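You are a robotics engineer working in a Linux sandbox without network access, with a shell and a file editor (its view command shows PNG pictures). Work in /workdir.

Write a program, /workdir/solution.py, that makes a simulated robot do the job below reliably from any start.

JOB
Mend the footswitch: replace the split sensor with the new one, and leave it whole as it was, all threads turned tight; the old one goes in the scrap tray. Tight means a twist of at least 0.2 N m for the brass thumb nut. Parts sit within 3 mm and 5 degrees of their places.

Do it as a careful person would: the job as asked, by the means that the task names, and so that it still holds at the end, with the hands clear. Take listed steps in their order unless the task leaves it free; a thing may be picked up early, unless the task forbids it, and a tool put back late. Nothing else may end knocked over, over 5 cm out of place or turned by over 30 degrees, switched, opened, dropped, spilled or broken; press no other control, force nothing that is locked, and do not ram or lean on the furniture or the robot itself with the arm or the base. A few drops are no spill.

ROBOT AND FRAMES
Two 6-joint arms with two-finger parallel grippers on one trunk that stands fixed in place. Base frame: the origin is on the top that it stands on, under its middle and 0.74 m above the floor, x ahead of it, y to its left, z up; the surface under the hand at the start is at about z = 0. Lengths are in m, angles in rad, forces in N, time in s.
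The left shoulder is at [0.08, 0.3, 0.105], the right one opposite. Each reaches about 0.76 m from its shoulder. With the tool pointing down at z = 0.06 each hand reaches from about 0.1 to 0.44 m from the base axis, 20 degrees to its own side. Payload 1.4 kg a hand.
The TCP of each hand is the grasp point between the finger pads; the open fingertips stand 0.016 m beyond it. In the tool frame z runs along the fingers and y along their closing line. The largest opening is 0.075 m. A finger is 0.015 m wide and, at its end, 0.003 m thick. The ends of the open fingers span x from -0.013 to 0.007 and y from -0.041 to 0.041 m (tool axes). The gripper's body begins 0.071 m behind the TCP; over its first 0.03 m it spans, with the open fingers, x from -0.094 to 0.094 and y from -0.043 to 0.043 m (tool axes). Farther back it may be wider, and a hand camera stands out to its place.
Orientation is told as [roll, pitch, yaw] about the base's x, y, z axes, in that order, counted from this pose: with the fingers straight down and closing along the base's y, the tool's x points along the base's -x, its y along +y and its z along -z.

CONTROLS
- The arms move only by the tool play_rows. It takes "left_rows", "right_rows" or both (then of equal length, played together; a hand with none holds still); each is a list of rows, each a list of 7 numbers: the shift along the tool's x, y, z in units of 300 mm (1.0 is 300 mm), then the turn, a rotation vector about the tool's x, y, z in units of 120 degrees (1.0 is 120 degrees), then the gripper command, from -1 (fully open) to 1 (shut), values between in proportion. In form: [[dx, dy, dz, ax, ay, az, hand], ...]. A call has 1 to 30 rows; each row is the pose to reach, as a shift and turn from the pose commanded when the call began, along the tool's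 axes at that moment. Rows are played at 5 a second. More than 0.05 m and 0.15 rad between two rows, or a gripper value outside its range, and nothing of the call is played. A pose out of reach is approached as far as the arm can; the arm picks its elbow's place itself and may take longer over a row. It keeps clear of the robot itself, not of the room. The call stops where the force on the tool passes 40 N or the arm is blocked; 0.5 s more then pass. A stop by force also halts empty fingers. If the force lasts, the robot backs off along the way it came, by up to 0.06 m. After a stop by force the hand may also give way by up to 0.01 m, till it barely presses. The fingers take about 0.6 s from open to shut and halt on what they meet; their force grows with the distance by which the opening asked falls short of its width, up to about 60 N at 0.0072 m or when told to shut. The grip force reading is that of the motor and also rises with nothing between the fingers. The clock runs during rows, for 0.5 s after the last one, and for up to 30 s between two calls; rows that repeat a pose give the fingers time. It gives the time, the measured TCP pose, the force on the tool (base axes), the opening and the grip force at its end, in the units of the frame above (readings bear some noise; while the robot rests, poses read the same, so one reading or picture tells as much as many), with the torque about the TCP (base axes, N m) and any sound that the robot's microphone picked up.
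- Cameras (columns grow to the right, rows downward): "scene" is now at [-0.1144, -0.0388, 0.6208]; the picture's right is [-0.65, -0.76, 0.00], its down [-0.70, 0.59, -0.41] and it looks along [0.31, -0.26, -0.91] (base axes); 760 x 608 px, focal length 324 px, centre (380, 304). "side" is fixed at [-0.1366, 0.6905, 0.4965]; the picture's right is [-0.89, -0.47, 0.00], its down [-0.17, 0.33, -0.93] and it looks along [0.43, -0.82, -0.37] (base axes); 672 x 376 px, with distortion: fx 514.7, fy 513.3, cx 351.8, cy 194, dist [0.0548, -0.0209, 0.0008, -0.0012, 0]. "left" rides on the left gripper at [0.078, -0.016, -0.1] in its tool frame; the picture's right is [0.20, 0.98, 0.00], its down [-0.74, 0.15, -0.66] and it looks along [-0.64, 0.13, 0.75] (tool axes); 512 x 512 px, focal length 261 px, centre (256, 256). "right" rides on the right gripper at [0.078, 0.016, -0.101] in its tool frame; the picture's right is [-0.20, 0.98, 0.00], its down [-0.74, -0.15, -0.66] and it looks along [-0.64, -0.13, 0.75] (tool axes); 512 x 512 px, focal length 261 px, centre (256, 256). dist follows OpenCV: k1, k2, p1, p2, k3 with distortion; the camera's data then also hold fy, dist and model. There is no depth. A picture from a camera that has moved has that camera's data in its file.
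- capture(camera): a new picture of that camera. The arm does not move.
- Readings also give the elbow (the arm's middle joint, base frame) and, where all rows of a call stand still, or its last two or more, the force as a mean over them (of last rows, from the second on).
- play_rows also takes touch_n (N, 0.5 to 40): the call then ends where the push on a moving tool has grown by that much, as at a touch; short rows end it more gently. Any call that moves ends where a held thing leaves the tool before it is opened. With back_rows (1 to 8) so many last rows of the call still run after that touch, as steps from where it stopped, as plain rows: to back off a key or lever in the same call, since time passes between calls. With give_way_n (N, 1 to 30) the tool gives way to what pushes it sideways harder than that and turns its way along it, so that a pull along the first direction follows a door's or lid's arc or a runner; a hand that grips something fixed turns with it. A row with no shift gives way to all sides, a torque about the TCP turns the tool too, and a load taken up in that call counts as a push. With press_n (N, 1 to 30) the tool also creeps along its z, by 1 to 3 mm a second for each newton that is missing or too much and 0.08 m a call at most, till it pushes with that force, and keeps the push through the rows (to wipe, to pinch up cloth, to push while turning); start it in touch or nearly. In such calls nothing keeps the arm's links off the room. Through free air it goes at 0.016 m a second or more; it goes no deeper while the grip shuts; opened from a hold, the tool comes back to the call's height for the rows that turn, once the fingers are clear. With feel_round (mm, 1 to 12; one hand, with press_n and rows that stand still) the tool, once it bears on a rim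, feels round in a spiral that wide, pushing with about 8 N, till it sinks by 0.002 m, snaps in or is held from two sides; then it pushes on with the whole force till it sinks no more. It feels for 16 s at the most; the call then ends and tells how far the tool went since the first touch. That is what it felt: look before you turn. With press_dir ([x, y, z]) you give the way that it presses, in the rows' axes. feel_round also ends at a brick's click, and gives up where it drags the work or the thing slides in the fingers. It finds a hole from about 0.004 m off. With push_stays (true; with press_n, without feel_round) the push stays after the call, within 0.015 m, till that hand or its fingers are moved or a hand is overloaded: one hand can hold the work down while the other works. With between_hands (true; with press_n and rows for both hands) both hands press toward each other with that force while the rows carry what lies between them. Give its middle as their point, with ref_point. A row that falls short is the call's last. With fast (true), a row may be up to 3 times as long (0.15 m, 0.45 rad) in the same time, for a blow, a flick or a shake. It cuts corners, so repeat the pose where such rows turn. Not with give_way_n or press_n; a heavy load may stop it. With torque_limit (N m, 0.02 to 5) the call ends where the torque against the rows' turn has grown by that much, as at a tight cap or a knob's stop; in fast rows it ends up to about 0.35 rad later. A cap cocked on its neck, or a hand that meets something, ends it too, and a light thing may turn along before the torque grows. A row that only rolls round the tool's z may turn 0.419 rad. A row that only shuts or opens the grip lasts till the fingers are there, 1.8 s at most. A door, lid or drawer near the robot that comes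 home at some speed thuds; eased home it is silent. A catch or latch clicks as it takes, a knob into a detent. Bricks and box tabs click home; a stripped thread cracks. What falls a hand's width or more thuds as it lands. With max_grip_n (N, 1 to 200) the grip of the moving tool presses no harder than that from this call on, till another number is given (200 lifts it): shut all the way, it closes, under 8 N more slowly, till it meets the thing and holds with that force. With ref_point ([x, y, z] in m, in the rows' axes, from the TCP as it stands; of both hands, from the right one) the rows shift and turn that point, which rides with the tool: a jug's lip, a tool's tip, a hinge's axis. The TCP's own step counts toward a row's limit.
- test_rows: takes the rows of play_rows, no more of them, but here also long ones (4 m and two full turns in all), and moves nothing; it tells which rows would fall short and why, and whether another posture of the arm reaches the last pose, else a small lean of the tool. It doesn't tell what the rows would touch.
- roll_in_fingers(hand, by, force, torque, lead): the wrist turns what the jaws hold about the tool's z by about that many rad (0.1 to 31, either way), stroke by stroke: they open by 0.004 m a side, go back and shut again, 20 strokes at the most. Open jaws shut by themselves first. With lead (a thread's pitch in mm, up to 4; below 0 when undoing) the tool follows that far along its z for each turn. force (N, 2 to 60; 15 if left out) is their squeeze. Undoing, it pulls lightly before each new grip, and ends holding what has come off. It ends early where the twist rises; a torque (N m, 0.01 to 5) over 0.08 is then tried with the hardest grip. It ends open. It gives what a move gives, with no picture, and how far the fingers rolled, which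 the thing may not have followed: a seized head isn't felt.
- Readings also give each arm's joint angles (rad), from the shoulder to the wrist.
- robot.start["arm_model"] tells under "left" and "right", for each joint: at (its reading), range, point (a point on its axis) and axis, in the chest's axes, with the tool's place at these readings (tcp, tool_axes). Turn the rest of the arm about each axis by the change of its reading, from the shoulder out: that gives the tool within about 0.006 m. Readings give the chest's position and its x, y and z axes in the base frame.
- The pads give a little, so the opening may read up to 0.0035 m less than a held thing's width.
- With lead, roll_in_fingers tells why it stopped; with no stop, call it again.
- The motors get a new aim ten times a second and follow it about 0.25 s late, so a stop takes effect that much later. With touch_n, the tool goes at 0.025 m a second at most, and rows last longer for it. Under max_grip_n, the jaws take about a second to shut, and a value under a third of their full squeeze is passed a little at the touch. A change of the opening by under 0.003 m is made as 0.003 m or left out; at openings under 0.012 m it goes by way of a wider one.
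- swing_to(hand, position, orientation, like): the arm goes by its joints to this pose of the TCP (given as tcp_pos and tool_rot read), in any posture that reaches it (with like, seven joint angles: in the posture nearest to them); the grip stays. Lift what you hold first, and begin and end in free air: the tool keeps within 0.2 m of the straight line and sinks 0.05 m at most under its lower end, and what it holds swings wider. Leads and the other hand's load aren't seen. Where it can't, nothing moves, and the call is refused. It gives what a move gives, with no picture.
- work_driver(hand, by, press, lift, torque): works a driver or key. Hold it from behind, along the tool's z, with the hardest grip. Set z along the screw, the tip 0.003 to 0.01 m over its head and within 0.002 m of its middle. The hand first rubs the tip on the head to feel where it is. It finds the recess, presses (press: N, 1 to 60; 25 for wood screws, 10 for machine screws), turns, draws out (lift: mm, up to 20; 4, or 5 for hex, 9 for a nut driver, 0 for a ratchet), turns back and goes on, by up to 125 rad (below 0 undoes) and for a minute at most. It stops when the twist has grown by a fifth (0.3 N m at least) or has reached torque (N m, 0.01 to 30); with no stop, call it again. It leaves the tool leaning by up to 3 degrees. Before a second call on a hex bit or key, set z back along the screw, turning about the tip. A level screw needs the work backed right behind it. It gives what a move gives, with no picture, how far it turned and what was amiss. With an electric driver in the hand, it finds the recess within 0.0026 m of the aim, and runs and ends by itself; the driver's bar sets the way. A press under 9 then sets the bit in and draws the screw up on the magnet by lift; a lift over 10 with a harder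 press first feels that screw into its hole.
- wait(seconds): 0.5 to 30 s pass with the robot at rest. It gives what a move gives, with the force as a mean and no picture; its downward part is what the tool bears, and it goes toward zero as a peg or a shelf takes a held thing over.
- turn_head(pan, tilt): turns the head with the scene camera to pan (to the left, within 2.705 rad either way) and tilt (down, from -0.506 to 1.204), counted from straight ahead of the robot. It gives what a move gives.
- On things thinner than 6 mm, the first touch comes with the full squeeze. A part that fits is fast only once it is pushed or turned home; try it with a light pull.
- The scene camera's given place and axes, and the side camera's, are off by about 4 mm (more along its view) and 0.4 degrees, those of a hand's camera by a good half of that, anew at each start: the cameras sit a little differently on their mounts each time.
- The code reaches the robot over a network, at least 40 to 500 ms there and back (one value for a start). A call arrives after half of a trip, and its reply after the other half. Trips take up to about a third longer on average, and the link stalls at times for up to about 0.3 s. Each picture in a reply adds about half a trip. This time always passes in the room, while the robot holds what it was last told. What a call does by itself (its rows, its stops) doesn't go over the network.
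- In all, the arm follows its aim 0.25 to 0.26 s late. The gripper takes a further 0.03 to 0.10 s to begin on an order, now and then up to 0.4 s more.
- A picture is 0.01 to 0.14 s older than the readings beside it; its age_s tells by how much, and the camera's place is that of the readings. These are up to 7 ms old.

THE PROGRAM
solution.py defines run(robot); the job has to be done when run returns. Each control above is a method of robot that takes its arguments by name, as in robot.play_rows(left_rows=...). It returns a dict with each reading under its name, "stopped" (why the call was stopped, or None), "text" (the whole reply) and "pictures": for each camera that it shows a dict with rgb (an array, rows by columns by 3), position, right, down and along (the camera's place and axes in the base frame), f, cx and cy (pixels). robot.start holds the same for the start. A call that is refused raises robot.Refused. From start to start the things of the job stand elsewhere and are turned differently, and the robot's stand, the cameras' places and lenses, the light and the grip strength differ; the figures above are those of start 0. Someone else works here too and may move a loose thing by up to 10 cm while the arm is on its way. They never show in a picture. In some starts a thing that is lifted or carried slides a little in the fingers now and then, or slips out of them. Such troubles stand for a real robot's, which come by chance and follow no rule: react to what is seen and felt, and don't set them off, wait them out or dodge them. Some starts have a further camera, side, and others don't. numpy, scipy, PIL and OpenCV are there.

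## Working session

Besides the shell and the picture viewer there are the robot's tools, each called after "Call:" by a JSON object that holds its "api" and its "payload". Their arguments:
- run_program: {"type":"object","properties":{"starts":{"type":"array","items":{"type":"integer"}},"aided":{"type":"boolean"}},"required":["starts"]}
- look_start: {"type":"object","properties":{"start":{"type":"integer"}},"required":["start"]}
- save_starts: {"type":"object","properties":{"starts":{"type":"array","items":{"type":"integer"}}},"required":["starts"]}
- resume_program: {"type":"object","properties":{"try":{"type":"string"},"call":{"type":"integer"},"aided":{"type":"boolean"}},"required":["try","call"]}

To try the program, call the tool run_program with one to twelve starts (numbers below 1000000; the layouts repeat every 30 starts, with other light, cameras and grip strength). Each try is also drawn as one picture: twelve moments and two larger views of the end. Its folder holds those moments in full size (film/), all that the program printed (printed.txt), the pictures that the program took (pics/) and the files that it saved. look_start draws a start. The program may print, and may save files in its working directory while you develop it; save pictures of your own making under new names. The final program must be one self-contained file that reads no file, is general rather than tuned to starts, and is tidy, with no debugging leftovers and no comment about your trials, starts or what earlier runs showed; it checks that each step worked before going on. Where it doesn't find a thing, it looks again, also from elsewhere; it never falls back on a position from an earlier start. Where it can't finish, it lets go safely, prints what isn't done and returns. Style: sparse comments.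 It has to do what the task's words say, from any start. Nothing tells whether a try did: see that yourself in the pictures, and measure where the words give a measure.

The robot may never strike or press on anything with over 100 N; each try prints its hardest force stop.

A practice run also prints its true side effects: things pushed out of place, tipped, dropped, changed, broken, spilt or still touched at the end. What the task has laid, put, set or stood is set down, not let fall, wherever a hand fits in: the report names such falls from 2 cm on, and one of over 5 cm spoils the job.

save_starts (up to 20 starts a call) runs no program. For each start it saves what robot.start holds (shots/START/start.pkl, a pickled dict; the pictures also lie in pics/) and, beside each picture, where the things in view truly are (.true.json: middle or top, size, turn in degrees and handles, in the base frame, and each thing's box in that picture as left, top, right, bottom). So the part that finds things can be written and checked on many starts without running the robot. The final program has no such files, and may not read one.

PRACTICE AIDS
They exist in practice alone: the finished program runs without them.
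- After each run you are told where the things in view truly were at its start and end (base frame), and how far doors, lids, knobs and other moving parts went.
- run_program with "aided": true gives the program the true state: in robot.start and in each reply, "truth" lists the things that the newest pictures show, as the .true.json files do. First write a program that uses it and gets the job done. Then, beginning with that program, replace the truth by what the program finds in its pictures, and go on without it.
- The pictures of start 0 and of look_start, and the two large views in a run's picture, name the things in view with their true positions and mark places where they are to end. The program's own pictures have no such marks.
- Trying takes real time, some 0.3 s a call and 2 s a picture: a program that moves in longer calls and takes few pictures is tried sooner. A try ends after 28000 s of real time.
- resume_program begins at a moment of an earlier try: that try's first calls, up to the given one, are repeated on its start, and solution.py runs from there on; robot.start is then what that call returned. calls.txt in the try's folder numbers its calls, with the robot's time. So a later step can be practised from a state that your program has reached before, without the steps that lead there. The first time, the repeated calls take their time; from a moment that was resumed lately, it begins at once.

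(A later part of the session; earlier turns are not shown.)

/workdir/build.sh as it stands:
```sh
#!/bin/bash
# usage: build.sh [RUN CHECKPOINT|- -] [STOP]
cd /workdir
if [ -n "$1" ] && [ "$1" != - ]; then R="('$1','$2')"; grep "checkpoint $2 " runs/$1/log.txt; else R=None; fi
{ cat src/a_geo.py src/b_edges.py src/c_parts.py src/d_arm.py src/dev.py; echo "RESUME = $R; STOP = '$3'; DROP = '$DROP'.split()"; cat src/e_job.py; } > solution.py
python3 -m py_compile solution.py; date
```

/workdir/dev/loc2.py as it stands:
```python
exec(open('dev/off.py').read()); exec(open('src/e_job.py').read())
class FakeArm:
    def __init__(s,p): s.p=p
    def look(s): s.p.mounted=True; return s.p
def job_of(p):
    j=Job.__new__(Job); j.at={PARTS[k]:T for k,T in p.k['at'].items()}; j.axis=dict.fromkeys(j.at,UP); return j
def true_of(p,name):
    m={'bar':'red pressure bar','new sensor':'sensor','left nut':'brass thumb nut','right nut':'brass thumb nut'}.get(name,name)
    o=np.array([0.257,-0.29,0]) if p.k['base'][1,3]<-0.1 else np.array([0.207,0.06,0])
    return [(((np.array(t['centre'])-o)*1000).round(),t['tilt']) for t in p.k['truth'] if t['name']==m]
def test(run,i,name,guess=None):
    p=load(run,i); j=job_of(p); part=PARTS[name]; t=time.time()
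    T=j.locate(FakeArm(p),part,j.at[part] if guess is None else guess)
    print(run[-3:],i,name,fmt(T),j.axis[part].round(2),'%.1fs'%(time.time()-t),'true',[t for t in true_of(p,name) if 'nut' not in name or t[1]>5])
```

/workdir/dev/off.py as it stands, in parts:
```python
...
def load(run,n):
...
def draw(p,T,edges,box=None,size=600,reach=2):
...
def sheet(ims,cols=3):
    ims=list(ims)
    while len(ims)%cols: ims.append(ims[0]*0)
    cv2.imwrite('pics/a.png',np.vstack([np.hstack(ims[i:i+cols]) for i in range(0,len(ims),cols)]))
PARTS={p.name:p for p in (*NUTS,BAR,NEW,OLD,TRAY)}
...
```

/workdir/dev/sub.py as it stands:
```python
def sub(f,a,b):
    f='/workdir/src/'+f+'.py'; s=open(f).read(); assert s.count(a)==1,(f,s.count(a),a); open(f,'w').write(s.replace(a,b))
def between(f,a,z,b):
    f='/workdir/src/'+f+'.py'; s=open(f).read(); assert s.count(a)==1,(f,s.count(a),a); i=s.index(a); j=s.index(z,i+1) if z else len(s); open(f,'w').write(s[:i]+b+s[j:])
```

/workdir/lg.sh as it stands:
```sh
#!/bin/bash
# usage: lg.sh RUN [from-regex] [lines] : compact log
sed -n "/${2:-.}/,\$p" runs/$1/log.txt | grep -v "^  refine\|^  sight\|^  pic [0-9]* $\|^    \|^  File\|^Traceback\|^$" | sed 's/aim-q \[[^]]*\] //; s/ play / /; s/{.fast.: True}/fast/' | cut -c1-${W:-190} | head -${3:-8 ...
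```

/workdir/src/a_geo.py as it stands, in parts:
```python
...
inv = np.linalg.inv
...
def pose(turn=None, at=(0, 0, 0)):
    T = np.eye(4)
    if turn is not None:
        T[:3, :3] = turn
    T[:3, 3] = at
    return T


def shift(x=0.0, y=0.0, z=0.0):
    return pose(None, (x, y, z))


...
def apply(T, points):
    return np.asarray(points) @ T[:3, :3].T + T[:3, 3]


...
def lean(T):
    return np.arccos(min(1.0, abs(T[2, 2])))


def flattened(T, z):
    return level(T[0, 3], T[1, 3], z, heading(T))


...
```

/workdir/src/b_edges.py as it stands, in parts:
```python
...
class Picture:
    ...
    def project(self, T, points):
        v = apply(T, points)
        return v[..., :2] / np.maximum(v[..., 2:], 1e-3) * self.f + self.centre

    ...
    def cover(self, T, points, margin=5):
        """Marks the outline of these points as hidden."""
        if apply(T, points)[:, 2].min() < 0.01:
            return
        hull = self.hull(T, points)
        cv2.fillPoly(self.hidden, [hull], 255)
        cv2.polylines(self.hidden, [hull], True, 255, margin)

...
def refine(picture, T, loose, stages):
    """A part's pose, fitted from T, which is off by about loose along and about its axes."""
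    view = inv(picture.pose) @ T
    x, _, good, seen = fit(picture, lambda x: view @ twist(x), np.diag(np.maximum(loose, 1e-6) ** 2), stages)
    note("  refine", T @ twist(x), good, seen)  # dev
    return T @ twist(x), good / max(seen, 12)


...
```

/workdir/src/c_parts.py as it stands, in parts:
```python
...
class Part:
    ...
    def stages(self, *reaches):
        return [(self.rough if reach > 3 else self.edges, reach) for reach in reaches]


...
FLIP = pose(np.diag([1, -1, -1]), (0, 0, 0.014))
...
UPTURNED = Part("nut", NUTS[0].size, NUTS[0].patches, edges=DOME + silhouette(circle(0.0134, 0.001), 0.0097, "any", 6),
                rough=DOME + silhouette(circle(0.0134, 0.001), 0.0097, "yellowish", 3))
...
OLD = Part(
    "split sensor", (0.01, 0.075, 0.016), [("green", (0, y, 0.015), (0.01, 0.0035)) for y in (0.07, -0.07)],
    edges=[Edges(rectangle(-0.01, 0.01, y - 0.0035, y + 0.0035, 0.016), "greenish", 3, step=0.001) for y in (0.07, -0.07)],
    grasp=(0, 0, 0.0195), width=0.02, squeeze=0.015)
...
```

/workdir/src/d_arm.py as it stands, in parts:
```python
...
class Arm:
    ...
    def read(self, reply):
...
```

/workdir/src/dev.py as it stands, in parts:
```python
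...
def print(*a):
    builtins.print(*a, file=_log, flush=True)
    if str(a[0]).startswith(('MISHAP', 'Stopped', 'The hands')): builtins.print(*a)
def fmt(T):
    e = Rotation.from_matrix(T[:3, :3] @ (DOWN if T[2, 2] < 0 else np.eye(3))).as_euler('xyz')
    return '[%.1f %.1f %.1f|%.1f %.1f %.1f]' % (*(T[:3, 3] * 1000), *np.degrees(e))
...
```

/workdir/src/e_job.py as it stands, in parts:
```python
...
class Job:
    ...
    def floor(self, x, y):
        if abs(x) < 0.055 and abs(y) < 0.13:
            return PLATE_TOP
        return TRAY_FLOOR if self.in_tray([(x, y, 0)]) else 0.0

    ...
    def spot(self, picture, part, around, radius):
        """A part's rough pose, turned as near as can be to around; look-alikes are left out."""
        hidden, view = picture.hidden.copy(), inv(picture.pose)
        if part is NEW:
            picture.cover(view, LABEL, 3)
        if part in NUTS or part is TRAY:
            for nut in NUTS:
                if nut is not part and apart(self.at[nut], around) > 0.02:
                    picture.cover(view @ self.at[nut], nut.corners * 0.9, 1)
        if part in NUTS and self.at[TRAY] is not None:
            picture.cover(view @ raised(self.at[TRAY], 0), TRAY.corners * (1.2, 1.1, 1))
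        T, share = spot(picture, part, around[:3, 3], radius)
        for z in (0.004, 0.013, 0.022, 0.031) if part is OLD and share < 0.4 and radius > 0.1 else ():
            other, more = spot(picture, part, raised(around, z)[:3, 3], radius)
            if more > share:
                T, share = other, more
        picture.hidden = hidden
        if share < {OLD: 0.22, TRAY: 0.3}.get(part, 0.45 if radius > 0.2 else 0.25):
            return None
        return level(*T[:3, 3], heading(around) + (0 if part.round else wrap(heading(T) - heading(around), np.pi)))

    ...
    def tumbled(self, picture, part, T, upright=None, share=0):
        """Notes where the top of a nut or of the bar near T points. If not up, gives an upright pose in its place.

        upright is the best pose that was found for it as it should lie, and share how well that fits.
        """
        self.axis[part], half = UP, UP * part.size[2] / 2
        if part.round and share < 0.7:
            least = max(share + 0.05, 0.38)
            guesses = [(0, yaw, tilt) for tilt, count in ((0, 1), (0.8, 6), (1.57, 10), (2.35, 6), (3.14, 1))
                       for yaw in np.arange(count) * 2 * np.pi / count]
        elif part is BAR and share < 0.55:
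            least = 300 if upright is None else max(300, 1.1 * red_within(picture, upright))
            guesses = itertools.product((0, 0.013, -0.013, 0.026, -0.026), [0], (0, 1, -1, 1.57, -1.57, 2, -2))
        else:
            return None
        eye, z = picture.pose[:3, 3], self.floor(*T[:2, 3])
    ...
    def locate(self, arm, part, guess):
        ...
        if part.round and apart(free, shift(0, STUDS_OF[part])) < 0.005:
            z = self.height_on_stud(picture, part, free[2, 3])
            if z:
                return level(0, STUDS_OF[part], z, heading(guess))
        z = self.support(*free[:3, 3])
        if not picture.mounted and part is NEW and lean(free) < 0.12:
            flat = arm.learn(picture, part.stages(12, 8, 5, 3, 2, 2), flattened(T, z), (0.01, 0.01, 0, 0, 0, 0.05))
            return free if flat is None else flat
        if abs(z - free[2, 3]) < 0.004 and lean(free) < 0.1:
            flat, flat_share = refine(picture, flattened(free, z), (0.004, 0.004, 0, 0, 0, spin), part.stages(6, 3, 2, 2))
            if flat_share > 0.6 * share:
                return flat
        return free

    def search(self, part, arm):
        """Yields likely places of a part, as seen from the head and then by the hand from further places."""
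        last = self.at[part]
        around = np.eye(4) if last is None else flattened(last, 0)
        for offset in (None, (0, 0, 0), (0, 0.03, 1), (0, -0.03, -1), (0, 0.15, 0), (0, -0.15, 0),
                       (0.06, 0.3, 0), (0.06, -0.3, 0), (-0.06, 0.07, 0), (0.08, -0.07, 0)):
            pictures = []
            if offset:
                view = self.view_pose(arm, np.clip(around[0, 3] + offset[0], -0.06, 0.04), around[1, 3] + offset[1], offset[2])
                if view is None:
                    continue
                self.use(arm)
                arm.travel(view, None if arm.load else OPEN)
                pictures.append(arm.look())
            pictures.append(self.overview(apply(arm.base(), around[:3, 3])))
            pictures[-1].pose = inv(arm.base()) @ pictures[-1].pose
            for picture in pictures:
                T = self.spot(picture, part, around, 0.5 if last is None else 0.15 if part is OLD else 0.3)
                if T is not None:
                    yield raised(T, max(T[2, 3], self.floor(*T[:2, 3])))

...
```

```bash
cd /workdir && W=170 ./lg.sh 033_start113 "DROP left" 60; echo -----; W=170 ./lg.sh 033_start106 "DROP right" 40; echo ----; W=260 ./lg.sh 033_start129 "DROP left" 500 | grep -B6 "^MISHAP the right arm was\|^MISHAP the left nut is not\|^MISHAP the fingers"
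```

```text
DROP left nut [32.0 107.7 48.8|-0.2 0.4 155.7]
  98s l 4  [35.6 110.8 66.5|0.5 -0.1 60.2] w34.8 F [-2.4, 0.4, -0.9] M 0.04 G 0.0  
MISHAP the left nut slipped out
, opening, pace=0.03 if apart(self.where(), T) > 0.008 else 0.015)
<run_path>.Mishap: the left nut slipped out
  99s l 1  [36.6 111.4 66.5|0.4 -0.1 60.3] w47.8 F [-0.9, 0.1, 0.6] M 0.02 G 0.0  
  100s l 2  [36.1 111.7 79.4|0.3 -0.1 60.2] w47.8 F [-0.6, -0.2, -0.4] M -0.02 G 0.0  
  104s l 14  [34.9 112.3 86.0|0.0 0.2 -30.0] w38.8 F [-1.0, 1.3, -0.3] M -0.02 G 0.1  
  pic 12 brass thumb nut [0.23, 0.159, 0.024] yaw 85.0 tilt 90 z [0.007, 0.041]
  spot left nut [28.1 97.9 10.2|0.0 0.0 0.0] 0.32
  tumbled [ 993.87 -110.53    1.27] 0.49 0.2 [25.66 97.85 20.24] 0.0102
  107s l 5  [25.9 98.8 86.2|-0.3 0.0 0.3] w38.8 F [0.9, -1.7, 0.8] M -0.02 G 0.1  
  pic 13 brass thumb nut [0.23, 0.159, 0.024] yaw 85.0 tilt 90 z [0.007, 0.041]
  spot left nut [28.4 100.6 10.2|0.0 0.0 0.0] 0.32
  spot left nut [30.4 104.6 0.0|0.0 0.0 0.0] 0.12
  112s l 6  [24.5 100.3 113.8|0.1 -0.0 -37.9] w74.8 F [-0.1, 0.7, -1.6] M 0.02 G 0.0  
  pic 14 brass thumb nut [0.23, 0.159, 0.024] yaw 85.0 tilt 90 z [0.007, 0.041]
  spot left nut [30.4 95.6 0.0|0.0 0.0 0.0] 0.32
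  spot left nut [27.4 107.6 0.0|0.0 0.0 0.0] 0.31
  116s l 10  [22.7 129.9 115.4|0.2 0.1 26.0] w74.8 F [-0.7, -0.6, -0.6] M -0.02 G 0.1  
  pic 15 brass thumb nut [0.23, 0.159, 0.024] yaw 85.0 tilt 90 z [0.007, 0.041]
  spot left nut [30.4 101.6 0.0|0.0 0.0 0.0] 0.3
  spot left nut [27.4 107.6 0.0|0.0 0.0 0.0] 0.26
  123s l 20  [23.1 70.5 114.6|-0.2 0.3 -100.5] w74.8 F [0.8, -2.1, 1.1] M 0.01 G 0.1  
  pic 16 brass thumb nut [0.23, 0.159, 0.024] yaw 85.0 tilt 90 z [0.007, 0.041]
  spot left nut [21.4 95.6 0.0|0.0 0.0 0.0] 0.3
  spot left nut [9.4 -93.4 0.0|0.0 0.0 0.0] 0.08
  129s l 16  [23.0 249.8 114.9|0.2 0.1 2.3] w74.8 F [1.2, -0.5, 0.0] M 0.01 G 0.0  
  pic 17 brass thumb nut [0.23, 0.159, 0.024] yaw 85.0 tilt 90 z [0.007, 0.041]
  spot left nut [33.4 92.6 0.0|0.0 0.0 0.0] 0.38
  spot left nut [27.4 107.6 0.0|0.0 0.0 0.0] 0.24
  133s l 10  [25.6 -50.9 116.8|0.3 -0.1 -57.6] w74.8 F [-2.2, 2.3, -2.3] M 0.03 G 0.0  
  pic 18 brass thumb nut [0.23, 0.159, 0.024] yaw 85.0 tilt 90 z [0.007, 0.041]
  spot left nut [9.4 -117.4 0.0|0.0 0.0 0.0] 0.02
  spot left nut [27.4 107.6 0.0|0.0 0.0 0.0] 0.17
  139s l 15  [37.1 398.4 113.4|0.4 0.3 38.3] w74.8 F [-2.4, -1.6, -1.7] M -0.01 G 0.1  
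  spot mount [100.0 26.0 0.0|0.0 0.0 -40.0] 0.0
  pic 19 brass thumb nut [0.23, 0.159, 0.024] yaw 85.0 tilt 90 z [0.007, 0.041]
  spot left nut [96.4 200.6 0.0|0.0 0.0 0.0] 0.0
  spot left nut [27.4 107.6 0.0|0.0 0.0 0.0] 0.35
  144s l 13  [39.7 26.9 116.3|0.1 0.1 -47.0] w74.8 F [-1.7, 1.4, -0.9] M 0.04 G 0.1  
  pic 20 brass thumb nut [0.23, 0.159, 0.024] yaw 85.0 tilt 90 z [0.007, 0.041]
  spot left nut [30.4 101.6 0.0|0.0 0.0 0.0] 0.37
  spot left nut [27.4 107.6 0.0|0.0 0.0 0.0] 0.27
Stopped: the left nut is not to be found within reach. Not done: take off the left nut; take off the right nut; take off the bar; scrap the split sensor; fit the new sens
  149s l 10  [48.0 305.4 125.0|-0.2 0.1 17.2] w74.8 F [-0.7, -0.1, 0.3] M 0.01 G 0.1  
-----
DROP right nut [19.7 -103.9 50.4|0.4 -0.3 157.1]
  260s r 6  [20.6 -105.8 69.1|0.7 -0.1 61.4] w34.4 F [-1.5, 0.3, -0.9] M 0.03 G 0.0  
MISHAP the right nut slipped out
 opening, pace=0.03 if apart(self.where(), T) > 0.008 else 0.015)
<run_path>.Mishap: the right nut slipped out
  261s r 1  [20.8 -105.9 69.2|0.6 -0.1 61.3] w47.2 F [-1.6, 0.1, -1.0] M 0.04 G 0.0  
  262s r 1  [20.0 -105.0 77.9|0.8 0.0 61.4] w47.2 F [0.2, -0.1, -1.0] M 0.01 G 0.0  
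  266s r 14  [22.0 -103.6 85.9|0.3 0.4 -28.3] w38.4 F [2.1, -1.4, 0.8] M 0.0 G 0.1  
  pic 31 brass thumb nut [0.279, -0.391, 0.024] yaw -63.0 tilt 90 z [0.006, 0.042]
  spot right nut [27.3 -102.2 10.2|0.0 0.0 0.0] 0.36
  spot right nut [60.3 117.8 0.0|0.0 0.0 0.0] 0.48
  271s r 8  [60.2 119.1 85.4|-0.0 -0.1 16.5] w38.4 F [-1.4, -0.9, -1.3] M 0.01 G 0.0  
  pic 32 brass thumb nut [0.279, -0.391, 0.024] yaw -63.0 tilt 90 z [0.006, 0.042]
  spot right nut [42.3 107.8 0.0|0.0 0.0 0.0] 0.01
  spot right nut [42.3 107.8 0.0|0.0 0.0 0.0] 0.01
  273s r 9  [21.8 -105.7 115.1|-0.1 0.2 -25.4] w75.2 F [-1.8, 1.5, -0.9] M -0.04 G 0.1  
  pic 33 brass thumb nut [0.279, -0.391, 0.024] yaw -63.0 tilt 90 z [0.006, 0.042]
  spot right nut [30.3 -104.2 0.0|0.0 0.0 0.0] 0.38
  spot right nut [60.3 117.8 0.0|0.0 0.0 0.0] 0.49
  278s r 9  [59.0 123.1 85.4|-0.1 -0.4 16.4] w38.0 F [-1.6, -0.7, -0.6] M 0.02 G 0.2  
  pic 34 brass thumb nut [0.279, -0.391, 0.024] yaw -63.0 tilt 90 z [0.006, 0.042]
  spot right nut [42.3 107.8 0.0|0.0 0.0 0.0] 0.01
  spot right nut [170.3 97.8 0.0|0.0 0.0 0.0] 0.01
  280s r 7  [23.4 -72.9 116.7|0.0 0.0 38.9] w75.2 F [3.7, 1.4, -0.2] M -0.02 G 0.1  
  pic 35 brass thumb nut [0.279, -0.391, 0.024] yaw -63.0 tilt 90 z [0.006, 0.042]
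  spot right nut [30.3 -101.2 0.0|0.0 0.0 0.0] 0.43
  spot right nut [60.3 117.8 0.0|0.0 0.0 0.0] 0.48
  284s r 7  [57.8 119.6 84.9|0.1 -0.3 16.7] w38.0 F [-2.6, -1.3, -1.4] M 0.04 G 0.1  
  pic 36 brass thumb nut [0.279, -0.391, 0.024] yaw -63.0 tilt 90 z [0.006, 0.042]
  spot right nut [42.3 107.8 0.0|0.0 0.0 0.0] 0.01
  spot right nut [42.3 107.8 0.0|0.0 0.0 0.0] 0.01
  288s r 16  [22.1 -134.6 114.3|-0.4 -0.4 -89.7] w75.2 F [0.2, 2.8, -1.5] M 0.06 G 0.1  
  pic 37 brass thumb nut [0.279, -0.391, 0.024] yaw -63.0 tilt 90 z [0.006, 0.042]
  spot right nut [21.3 -104.2 0.0|0.0 0.0 0.0] 0.43
  spot right nut [60.3 117.8 0.0|0.0 0.0 0.0] 0.49
  294s r 16  [61.0 118.1 85.2|0.1 -0.2 16.4] w38.0 F [-2.3, -1.4, -1.1] M -0.01 G 0.0  
  pic 38 brass thumb nut [0.279, -0.391, 0.024] yaw -63.0 tilt 90 z [0.006, 0.042]
  spot right nut [42.3 107.8 0.0|0.0 0.0 0.0] 0.01
  spot right nut [42.3 107.8 0.0|0.0 0.0 0.0] 0.01
  296s r 4  [20.0 47.1 114.9|-0.1 0.2 14.8] w75.2 F [1.7, 0.5, 1.7] M -0.04 G 0.1  
----
  spot left nut [24.5 111.6 10.2|0.0 0.0 0.0] 0.74
  tumbled [703.09 334.02 627.76] 0.61 0.2 [ 22.86 111.67  18.49] 0.0102
  140s r 2  [19.1 109.0 29.7|-0.0 0.4 43.2] w38.3 F [-0.6, -0.8, 1.0] M 0.06 G 0.0  
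  142s r 1  [19.8 109.6 29.1|-0.2 0.1 42.9] w22.3 F [1.1, -0.3, 1.7] M 0.02 G 8.7  
  143s r 1  [20.2 110.6 28.7|-0.2 -0.0 43.1] w16.4 F [0.4, -1.1, 1.0] M 0.01 G 0.0 stopped in row 1 (right hand): the held thing left the tool; the commanded pose is now the measured one ['stopped in row 1 (right hand): the held thing left the tool; the comman
  144s r 0 restart [20.3 110.5 28.7|-0.2 -0.1 43.1] w19.3 F [-0.3, -0.1, 0.9] M 0.0 G 0.1  
MISHAP the right arm was stopped
--
  tumbled [ 292.65  -48.19 -955.01] 0.66 0.39 [-23.5  -99.11  21.01] 0.0102
  313s r 3  [-22.2 -98.2 48.5|-0.1 0.2 -10.2] w38.2 F [-1.0, -0.5, 2.6] M 0.02 G 0.1  
  pic 37 red pressure bar [0.257, -0.34, 0.037] yaw -90.0 tilt 4 z [0.027, 0.048]
  spot right nut [-23.4 -99.1 10.2|0.0 0.0 0.0] 0.76
  316s r 2  [-23.5 -98.1 46.8|0.1 -0.0 -10.5] w38.2 F [2.8, -0.4, 16.5] M -0.01 G 0.0  
  317s r 1  [-23.2 -92.3 46.3|1.6 -0.5 -10.5] w23.2 F [1.5, 1.6, 13.9] M 0.0 G 0.9  
MISHAP the fingers missed the right nut
--
  569s r 1  [100.3 -2.3 39.7|-0.0 39.0 -90.0] w43.9 F [-2.9, 0.5, 1.1] M -0.12 G 0.0  
  570s r 2  [97.4 -3.1 32.9|-0.6 39.3 -90.7] w43.7 F [-2.0, 0.7, 3.3] M -0.14 G 0.1  
  571s r 1  [98.6 -3.2 30.8|-0.1 39.8 -90.3] w25.4 F [-1.6, 1.0, 2.6] M -0.04 G 17.0  
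  573s r 3  [99.4 -0.7 37.0|-0.5 39.3 -90.3] w22.9 F [-0.9, 0.2, -0.7] M -0.01 G 2.2  
  574s r 12  [101.5 -0.4 40.7|0.0 33.7 -89.9] w22.3 F [1.3, -2.1, 0.1] M 0.02 G 0.2 stopped in row 1 (right hand): the held thing left the tool; the commanded pose is now the measured one ['stopped in row 1 (right hand): the held thing left the tool; the comma
  575s r 0 restart [101.3 -0.7 40.5|0.0 33.8 -90.0] w22.3 F [-0.3, 0.7, 0.5] M -0.05 G 0.1  
MISHAP the right arm was stopped
--
  pic 103 brass thumb nut [0.255, -0.241, 0.05] yaw 160.0 tilt 0 z [0.043, 0.057]
  held [0.4 0.6 -0.4|0.1 -0.0 0.0] 0.63 [-1.2 96.6 39.8|-0.0 0.3 15.2]
  645s r 1  [-0.3 98.0 57.8|-0.1 -0.1 -75.0] w39.1 F [-0.3, 1.0, 0.7] M 0.01 G 0.2  
  646s r 2  [-1.2 97.1 78.4|-0.2 0.0 -74.6] w39.1 F [-0.3, 0.6, -1.5] M -0.01 G 0.1  
  653s r 28  [-0.4 96.4 78.3|-0.1 -1.1 114.9] w39.1 F [0.6, 0.6, 0.4] M -0.03 G 0.0  
  655s r 4  [-0.5 93.9 79.5|-0.1 0.1 141.6] w39.1 F [-0.2, 0.0, -0.2] M -0.05 G 0.0  
MISHAP the left nut is not seen on its stud
```

```bash
cd /workdir && python3 - <<'E'
exec(open('dev/off.py').read())
ims=[]
for run,i,c in (('033_start113',12,(0.023,0.099,0.024)),('033_start113',13,(0.023,0.099,0.024)),('033_start113',14,(0.023,0.099,0.024)),('033_start106',31,(0.022,-0.101,0.024)),('033_start106',35,(0.022,-0.101,0.024)),('033_start129',104,(0,0.097,0.045))):
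    p=load(run,i); u=p.project(inv(p.pose),np.array(c)); b=(u[0]-75,u[1]-75,150); S=500/150
    ims.append(cv2.warpAffine(np.ascontiguousarray(p.rgb[...,::-1]).astype(np.uint8),np.array([[S,0,-b[0]*S],[0,S,-b[1]*S]]),(500,500),flags=cv2.INTER_CUBIC))
sheet(ims)
E
W=200 ./lg.sh 033_start129 "pic 100 " 40
```

```text
  pic 100 brass thumb nut [0.354, -0.338, 0.057] yaw 145.0 tilt 0 z [0.05, 0.064]
  held [0.4 0.8 -0.4|0.1 -0.0 0.0] 0.58 [96.9 -1.5 45.9|-0.5 0.7 0.1]
  638s r 5  [-0.1 97.6 66.2|-0.3 -0.0 -75.0] w26.1 F [3.0, 0.1, 0.1] M 0.04 G 21.2  
  pic 101 brass thumb nut [0.256, -0.242, 0.058] yaw 160.0 tilt 0 z [0.051, 0.065]
  held [0.4 0.7 -0.4|0.1 -0.0 0.0] 0.58 [-0.6 95.7 47.8|-0.3 0.1 14.8]
  640s r 1  [-0.5 97.3 64.8|-0.3 -0.0 -74.7] w26.1 F [0.3, -1.1, 0.4] M -0.03 G 22.4  
  pic 102 brass thumb nut [0.256, -0.241, 0.056] yaw 160.0 tilt 0 z [0.049, 0.063]
  held [0.4 0.7 -0.4|0.1 -0.0 0.0] 0.56 [-0.4 96.7 45.6|-0.1 0.2 15.2]
  miss 0.51
  642s r 2  [-0.4 96.6 59.3|-0.2 -0.0 -75.0] w26.1 F [0.4, -1.2, 7.4] M 0.0 G 22.2  
  pic 103 brass thumb nut [0.255, -0.241, 0.05] yaw 160.0 tilt 0 z [0.043, 0.057]
  held [0.4 0.6 -0.4|0.1 -0.0 0.0] 0.63 [-1.2 96.6 39.8|-0.0 0.3 15.2]
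  645s r 1  [-0.3 98.0 57.8|-0.1 -0.1 -75.0] w39.1 F [-0.3, 1.0, 0.7] M 0.01 G 0.2  
  646s r 2  [-1.2 97.1 78.4|-0.2 0.0 -74.6] w39.1 F [-0.3, 0.6, -1.5] M -0.01 G 0.1  
  653s r 28  [-0.4 96.4 78.3|-0.1 -1.1 114.9] w39.1 F [0.6, 0.6, 0.4] M -0.03 G 0.0  
  655s r 4  [-0.5 93.9 79.5|-0.1 0.1 141.6] w39.1 F [-0.2, 0.0, -0.2] M -0.05 G 0.0  
MISHAP the left nut is not seen on its stud
ll last):
<run_path>.Mishap: the left nut is not seen on its stud
  658s r 8  [0.3 97.4 85.3|0.1 -0.4 89.8] w39.1 F [-2.3, -1.0, -1.0] M -0.01 G 0.1  
  spot left nut None 0
  spot left nut [-8.0 155.0 10.2|0.0 0.0 0.0] 0.86
  663s r 9  [-8.1 166.5 83.3|-0.3 0.0 29.9] w39.1 F [0.3, 0.0, 0.0] M 0.03 G 0.1  
  spot left nut [-8.3 165.4 -0.0|0.0 0.0 0.0] 1.0
  666s r 4  [-9.7 162.2 36.0|-0.1 0.1 30.0] w39.1 F [-1.2, -0.4, 0.9] M -0.02 G 0.1  
  spot left nut [-6.6 164.5 0.0|0.0 0.0 0.0] 1.04
  668s r 2  [-9.6 164.0 18.7|-0.2 0.1 30.0] w39.1 F [-1.0, 0.3, 0.7] M 0.01 G 0.1  
  669s r 1  [-9.8 163.8 18.4|-0.2 0.1 29.9] w25.9 F [-0.1, 1.1, -0.5] M -0.03 G 21.8  
  pic 108 brass thumb nut [0.248, -0.176, 0.007] yaw 127.0 tilt 1 z [0.0, 0.015]
  held [-0.0 -2.0 -1.8|0.1 0.0 180.0] 0.5 [-8.2 164.4 -0.0|-0.0 -0.2 -60.1]
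  671s r 2  [-11.0 163.3 23.7|-0.2 0.4 30.1] w25.9 F [0.2, 0.0, -1.4] M 0.03 G 22.3  
  674s r 7  [-10.1 162.1 66.0|-0.1 -0.0 29.3] w25.9 F [-1.9, -0.8, -2.0] M -0.04 G 21.4  
  pic 109 brass thumb nut [0.248, -0.176, 0.055] yaw 127.0 tilt 1 z [0.048, 0.062]
  held [-0.3 -3.4 0.3|0.2 0.0 180.0] 0.64 [-6.1 164.2 46.2|0.4 -0.1 -60.6]
  676s r 3  [-4.0 93.2 66.8|-0.1 0.1 15.0] w25.9 F [1.0, 0.3, -0.4] M 0.0 G 21.5  
  pic 110 brass thumb nut [0.253, -0.246, 0.056] yaw 112.0 tilt 1 z [0.048, 0.063]
  held [-0.3 -3.3 0.3|0.2 0.0 180.0] 0.57 [-0.9 93.7 46.7|-0.0 -0.0 -75.1]
  678s r 1  [-4.3 95.2 66.3|-0.0 0.3 15.0] w25.9 F [-1.8, -0.6, -1.0] M 0.04 G 21.5  
  pic 111 brass thumb nut [0.253, -0.245, 0.055] yaw 112.0 tilt 1 z [0.048, 0.062]
  held [-0.3 -3.3 0.3|0.2 0.0 180.0] 0.62 [-1.0 94.6 46.1|-0.2 0.0 -75.2]
```

View /workdir/pics/a.png

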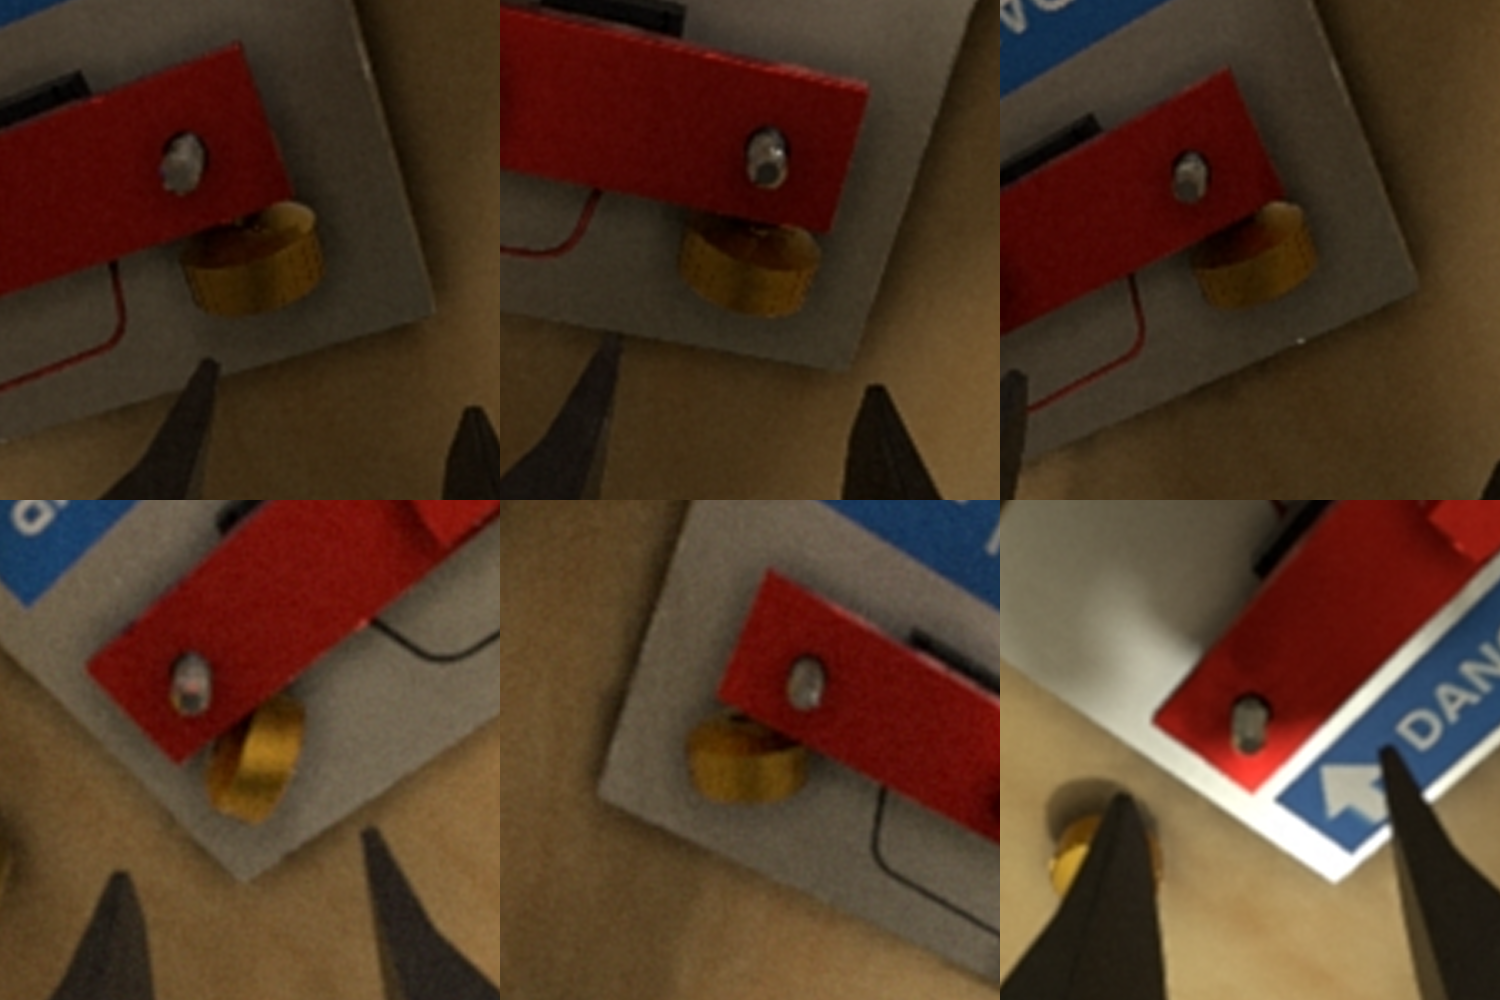

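```bash
cd /workdir && cat > /tmp/t4.py <<'E'
exec(open('dev/loc2.py').read())
QUIET=True
_ff=fit_fallen; R=[]
def fit_fallen(p,part,T):
    o,s=_ff(p,part,T); R.append((round(s,2),o)); return o,s
ims=[]
for run,i,name in [('033_start113',k,'left nut') for k in (12,13,14,15,16,20)]+[('033_start106',k,'right nut') for k in (31,33,35)]:
    R.clear(); p=load(run,i); j=job_of(p); part=PARTS[name]
    T=j.spot(p,part,j.at[part],0.025)
    j.tumbled(p,part,T); R.sort(key=lambda r:-r[0])
    print(run[-3:],i,fmt(T),true_of(p,name))
    for s,o in R[:4]: print('    ',s,o[:3,2].round(2),(apply(o,(0,0,0.007))*1000).round())
    o=R[0][1]; up=apply(inv(o),p.pose[:3,3])[2]>0.007
    ims.append(draw(p,o if up else o@FLIP,(part if up else UPTURNED).edges,size=450))
sheet(ims)
E
python3 /tmp/t4.py; W=200 ./lg.sh 033_start129 "pic 95 " 30
```

```text
113 12 [28.1 97.9 10.2|0.0 0.0 150.2] [(array([23., 99., 24.]), 90), (array([  0., -97.,  39.]), 0)]
     0.52 [ 1.    0.   -0.02] [26. 99. 19.]
     0.43 [ 0.98 -0.18  0.02] [26. 97. 19.]
     0.33 [-0.65  0.13 -0.75] [29. 97. 22.]
     0.33 [-0.69 -0.11 -0.71] [29. 98. 21.]
113 13 [28.4 100.6 10.2|0.0 0.0 -119.8] [(array([23., 99., 24.]), 90), (array([  0., -97.,  39.]), 0)]
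     0.4 [-0.67  0.07 -0.74] [ 29. 101.  21.]
     0.39 [ 1.   -0.02  0.08] [ 26. 100.  20.]
     0.35 [-0.51  0.3  -0.81] [ 27. 100.  20.]
     0.33 [0.96 0.26 0.09] [27. 99. 20.]
113 14 [28.4 98.6 10.2|0.0 0.0 -119.8] [(array([23., 99., 24.]), 90), (array([  0., -97.,  39.]), 0)]
     0.56 [ 0.99 -0.12  0.  ] [25. 98. 21.]
     0.41 [-0.71 -0.02 -0.7 ] [27. 98. 22.]
     0.39 [-0.99  0.1  -0.06] [26. 98. 20.]
     0.32 [0.81 0.02 0.59] [27. 99. 19.]
  pic 95 brass thumb nut [0.357, -0.334, 0.059] yaw -180.0 tilt 90 z [0.041, 0.077]
  held [-0.4 -0.8 -1.2|-0.3 -0.0 0.4] 0.07 [100.2 6.2 46.3|0.2 0.3 -0.3]
  595s r 1  [99.7 -1.6 66.6|0.0 -0.3 -90.0] w26.3 F [-0.4, -0.6, -2.4] M 0.0 G 33.3  
  597s r 4  [98.1 0.2 25.9|0.0 -0.4 -89.5] w26.3 F [-1.4, 0.4, 0.2] M 0.02 G 32.3  
  598s r 1  [97.4 -1.4 19.6|-0.2 -0.3 -89.7] w26.3 F [-1.9, 0.9, -0.1] M -0.02 G 33.2  
  599s r 1  [98.2 0.2 18.3|0.0 -0.4 -89.5] w26.3 F [-1.0, 0.0, 3.3] M -0.01 G 33.1  
  600s r 1  [99.4 -0.2 18.2|0.3 -0.4 -89.5] w39.2 F [0.0, -0.6, 1.1] M 0.01 G 0.0  
  602s r 6  [99.8 -2.6 76.6|0.0 -0.5 -89.6] w39.2 F [0.3, 0.2, -1.3] M 0.01 G 0.0  
  pic 96 brass thumb nut [0.355, -0.34, 0.013] yaw -179.0 tilt 90 z [-0.005, 0.031]
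  spot left nut [98.0 -6.0 0.0|0.0 0.0 0.0] 0.91
  tumbled [ -22.4  -999.19  -33.52] 0.68 0.2 [97.83 -1.3  12.31] 0.0
  606s r 6  [97.7 -10.4 53.2|0.1 38.7 -89.8] w44.3 F [-1.1, 0.2, -0.8] M 0.02 G 0.0  
  607s r 1  [97.3 -8.8 39.0|-0.2 38.9 -90.0] w44.3 F [-0.2, 0.3, 0.5] M 0.0 G 0.0  
  609s r 2  [94.9 -9.4 29.6|-0.4 39.2 -90.3] w43.9 F [2.4, -0.6, 5.8] M 0.17 G 0.0  
  610s r 1  [95.1 -9.7 29.3|-0.3 39.2 -90.4] w25.9 F [0.3, -0.4, 3.1] M 0.02 G 21.7  
  611s r 3  [98.7 -8.7 34.3|-0.3 39.1 -90.1] w25.9 F [0.4, 0.1, -2.0] M 0.03 G 22.4  
  615s r 12  [97.1 13.8 34.0|-0.1 -38.6 -89.6] w25.9 F [-3.2, -1.3, 0.6] M 0.0 G 22.6  
  616s r 3  [96.8 11.8 18.9|-0.1 -38.7 -89.8] w25.7 F [0.9, 3.5, 5.9] M 0.0 G 21.0  
  618s r 1  [96.0 11.9 19.4|-0.4 -38.7 -89.5] w44.8 F [-0.7, -0.3, 1.5] M -0.02 G 0.0  
  619s r 1  [97.1 10.3 34.5|-0.1 -38.9 -90.3] w44.8 F [-0.3, -0.6, -1.6] M 0.02 G 0.2  
  622s r 6  [96.8 -1.4 86.2|-0.1 -0.1 -90.2] w44.8 F [-1.9, 1.4, 0.0] M -0.03 G 0.1  
MISHAP the left nut had fallen over
<run_path>.Mishap: the left nut had fallen over
  623s r 1  [98.1 -0.4 85.7|0.2 0.1 -89.9] w38.9 F [0.4, -0.4, 0.1] M -0.01 G 0.1  
  spot left nut [96.0 1.2 0.0|0.0 0.0 0.0] 1.01
  626s r 4  [96.8 3.5 35.1|-0.0 -0.1 -89.9] w38.9 F [-0.1, -0.3, 0.5] M 0.03 G 0.1  
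  spot left nut [97.2 2.0 -0.0|0.0 0.0 0.0] 1.05
  630s r 3  [97.1 -1.1 15.9|-0.6 -0.4 -90.1] w38.9 F [1.1, -0.9, 4.1] M -0.01 G 0.0  
  631s r 1  [98.2 -0.7 15.8|-0.3 -0.6 -90.1] w26.1 F [0.3, 0.1, 2.4] M 0.04 G 21.9  
  held [0.4 0.8 -0.4|0.1 0.0 0.0] 0.55 [97.9 -0.9 -4.4|-0.6 0.3 0.0]Traceback (most recent call last):
  File "/tmp/t4.py", line 10, in <module>
    j.tumbled(p,part,T); R.sort(key=lambda r:-r[0])
    ~~~~~~~~~^^^^^^^^^^
  File "<string>", line 125, in tumbled
TypeError: 'NoneType' object is not subscriptable
```

View /workdir/pics/a.png

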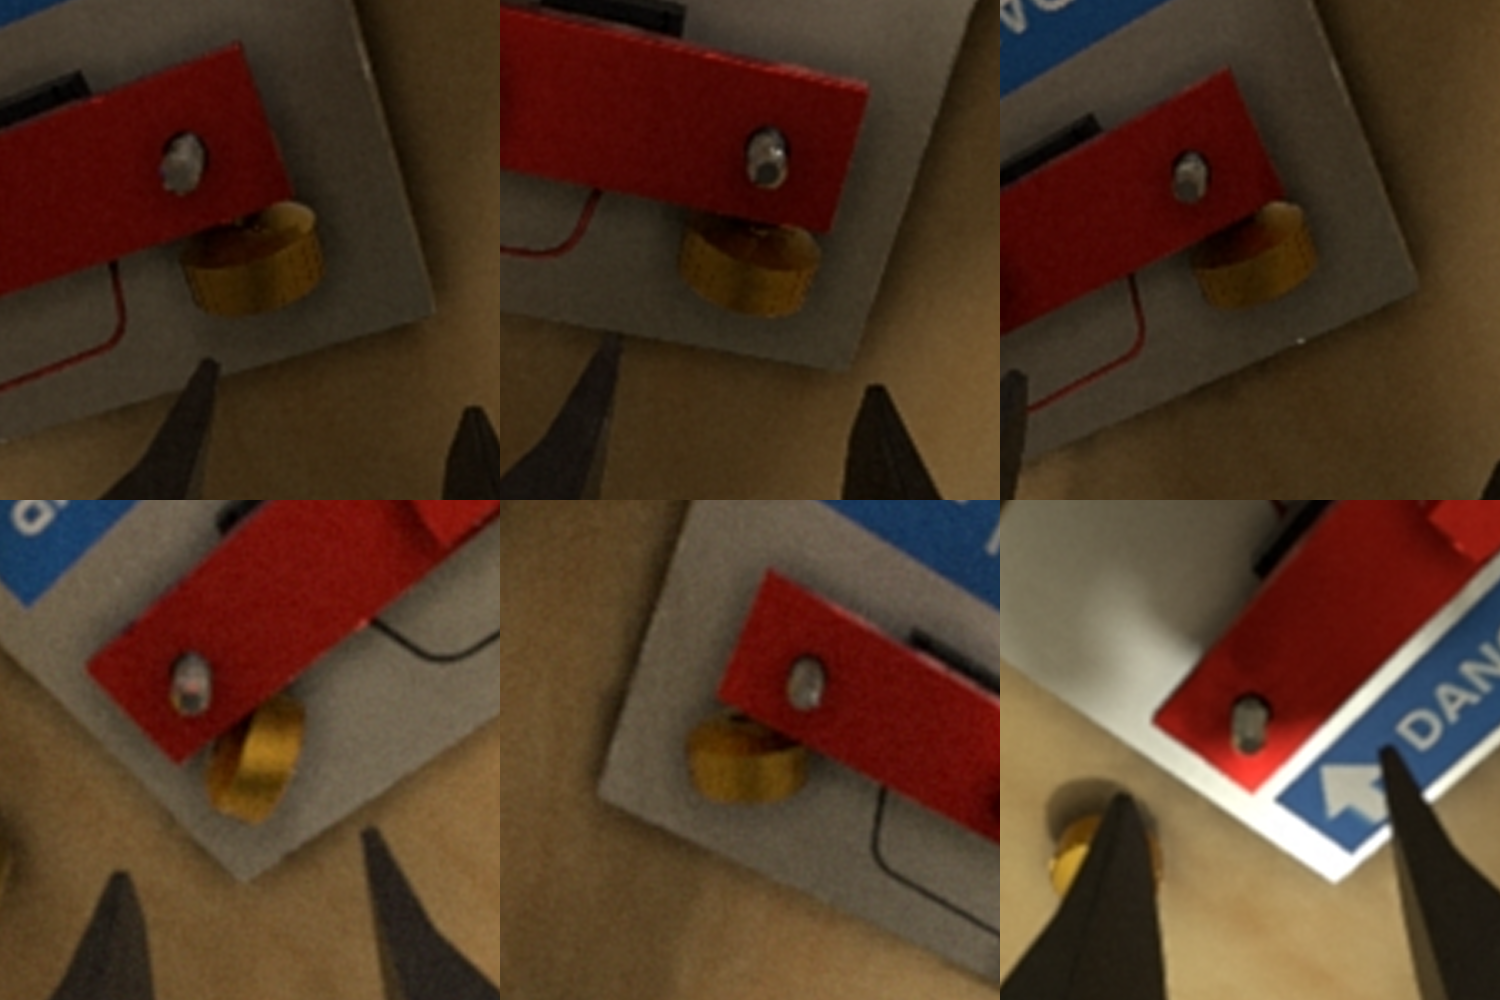

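```bash
cd /workdir && python3 - <<'E'
exec(open('/workdir/dev/sub.py').read())
sub('e_job','least = max(share + 0.05, 0.38)','least = max(share + 0.05, 0.27)')
sub('e_job','''        if abs(z - free[2, 3]) < 0.004 and lean(free) < 0.1:
            flat, flat_share = refine(picture, flattened(free, z), (0.004, 0.004, 0, 0, 0, spin), part.stages(6, 3, 2, 2))
            if flat_share > 0.6 * share:
                return flat
        return free
''','''        sunk = free[2, 3] < self.floor(*free[:2, 3]) - 0.002 and lean(free) < 0.2
        if sunk or (abs(z - free[2, 3]) < (0.006 if part.round else 0.004) and lean(free) < 0.1):
            flat, flat_share = refine(picture, flattened(shift(*ray * (z - free[2, 3]) / ray[2]) @ free, z),
                                      (0.004, 0.004, 0, 0, 0, spin), part.stages(6, 3, 2, 2))
            if flat_share > 0.6 * share or (sunk and part.round):
                return flat
        return free
''')
sub('e_job','''picture.cover(view @ self.at[nut], nut.corners * 0.9, 1)''','''picture.cover(view @ self.at[nut], nut.corners * ((3, 3, 1) if radius > 0.2 else 0.9), 1)''')
sub('e_job','''            for picture in pictures:
                T = self.spot(picture, part, around, 0.5 if last is None else 0.15 if part is OLD else 0.3)
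''','''            radii = (0.5,) if last is None else (0.06, 0.15) if part is OLD else (0.06, 0.3)
            for picture, radius in itertools.product(pictures, radii):
                T = self.spot(picture, part, around, radius)
''')
E
cat > /tmp/t4.py <<'E'
exec(open('dev/loc2.py').read())
QUIET=True
for run,i,name in [('033_start113',k,'left nut') for k in (12,13,14,15,16,17,20)]+[('033_start106',k,'right nut') for k in (31,33,35,37)]+[('033_start129',k,'left nut') for k in (97,98)]:
    test(run,i,name)
E
python3 /tmp/t4.py
```

```text
113 12 left nut [24.5 99.9 10.2|0.0 0.0 150.2] [ 1.    0.   -0.02] 0.7s true [(array([23., 99., 24.]), 90)]
113 13 left nut [27.7 100.5 10.2|0.0 0.0 -119.8] [-0.67  0.07 -0.74] 0.6s true [(array([23., 99., 24.]), 90)]
113 14 left nut [24.0 98.7 10.2|0.0 0.0 -119.8] [ 0.99 -0.12  0.  ] 0.6s true [(array([23., 99., 24.]), 90)]
113 15 left nut None [0. 0. 1.] 0.0s true [(array([23., 99., 24.]), 90)]
113 16 left nut None [0. 0. 1.] 0.0s true [(array([23., 99., 24.]), 90)]
113 17 left nut [24.2 98.6 10.2|0.0 0.0 -119.8] [ 0.99 -0.12  0.04] 0.6s true [(array([23., 99., 24.]), 90)]
113 20 left nut [22.9 98.8 10.2|0.0 0.0 -119.8] [ 0.99 -0.09 -0.11] 0.6s true [(array([23., 99., 24.]), 90)]
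106 31 right nut [24.6 -103.7 10.2|0.0 0.0 151.4] [-0.69 -0.41 -0.6 ] 0.6s true [(array([  22., -101.,   24.]), 90)]
106 33 right nut [22.8 -99.9 10.2|0.0 0.0 151.4] [-0.82 -0.57  0.07] 0.6s true [(array([  22., -101.,   24.]), 90)]
106 35 right nut [22.5 -101.2 10.2|0.0 0.0 151.4] [ 0.88  0.47 -0.03] 0.8s true [(array([  22., -101.,   24.]), 90)]
106 37 right nut [22.9 -101.2 10.2|0.0 0.0 151.4] [-0.86 -0.5   0.09] 0.9s true [(array([  22., -101.,   24.]), 90)]
129 97 left nut [97.2 2.0 -0.0|-0.0 -0.0 -0.0] [0. 0. 1.] 0.9s true []
129 98 left nut [97.0 2.1 -0.0|0.0 -0.0 0.0] [0. 0. 1.] 0.8s true []
```

```bash
cd /workdir && cp -r src src_v7 && DROP="nut sensor" ./build.sh - -
```

```text
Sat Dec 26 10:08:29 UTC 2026
```

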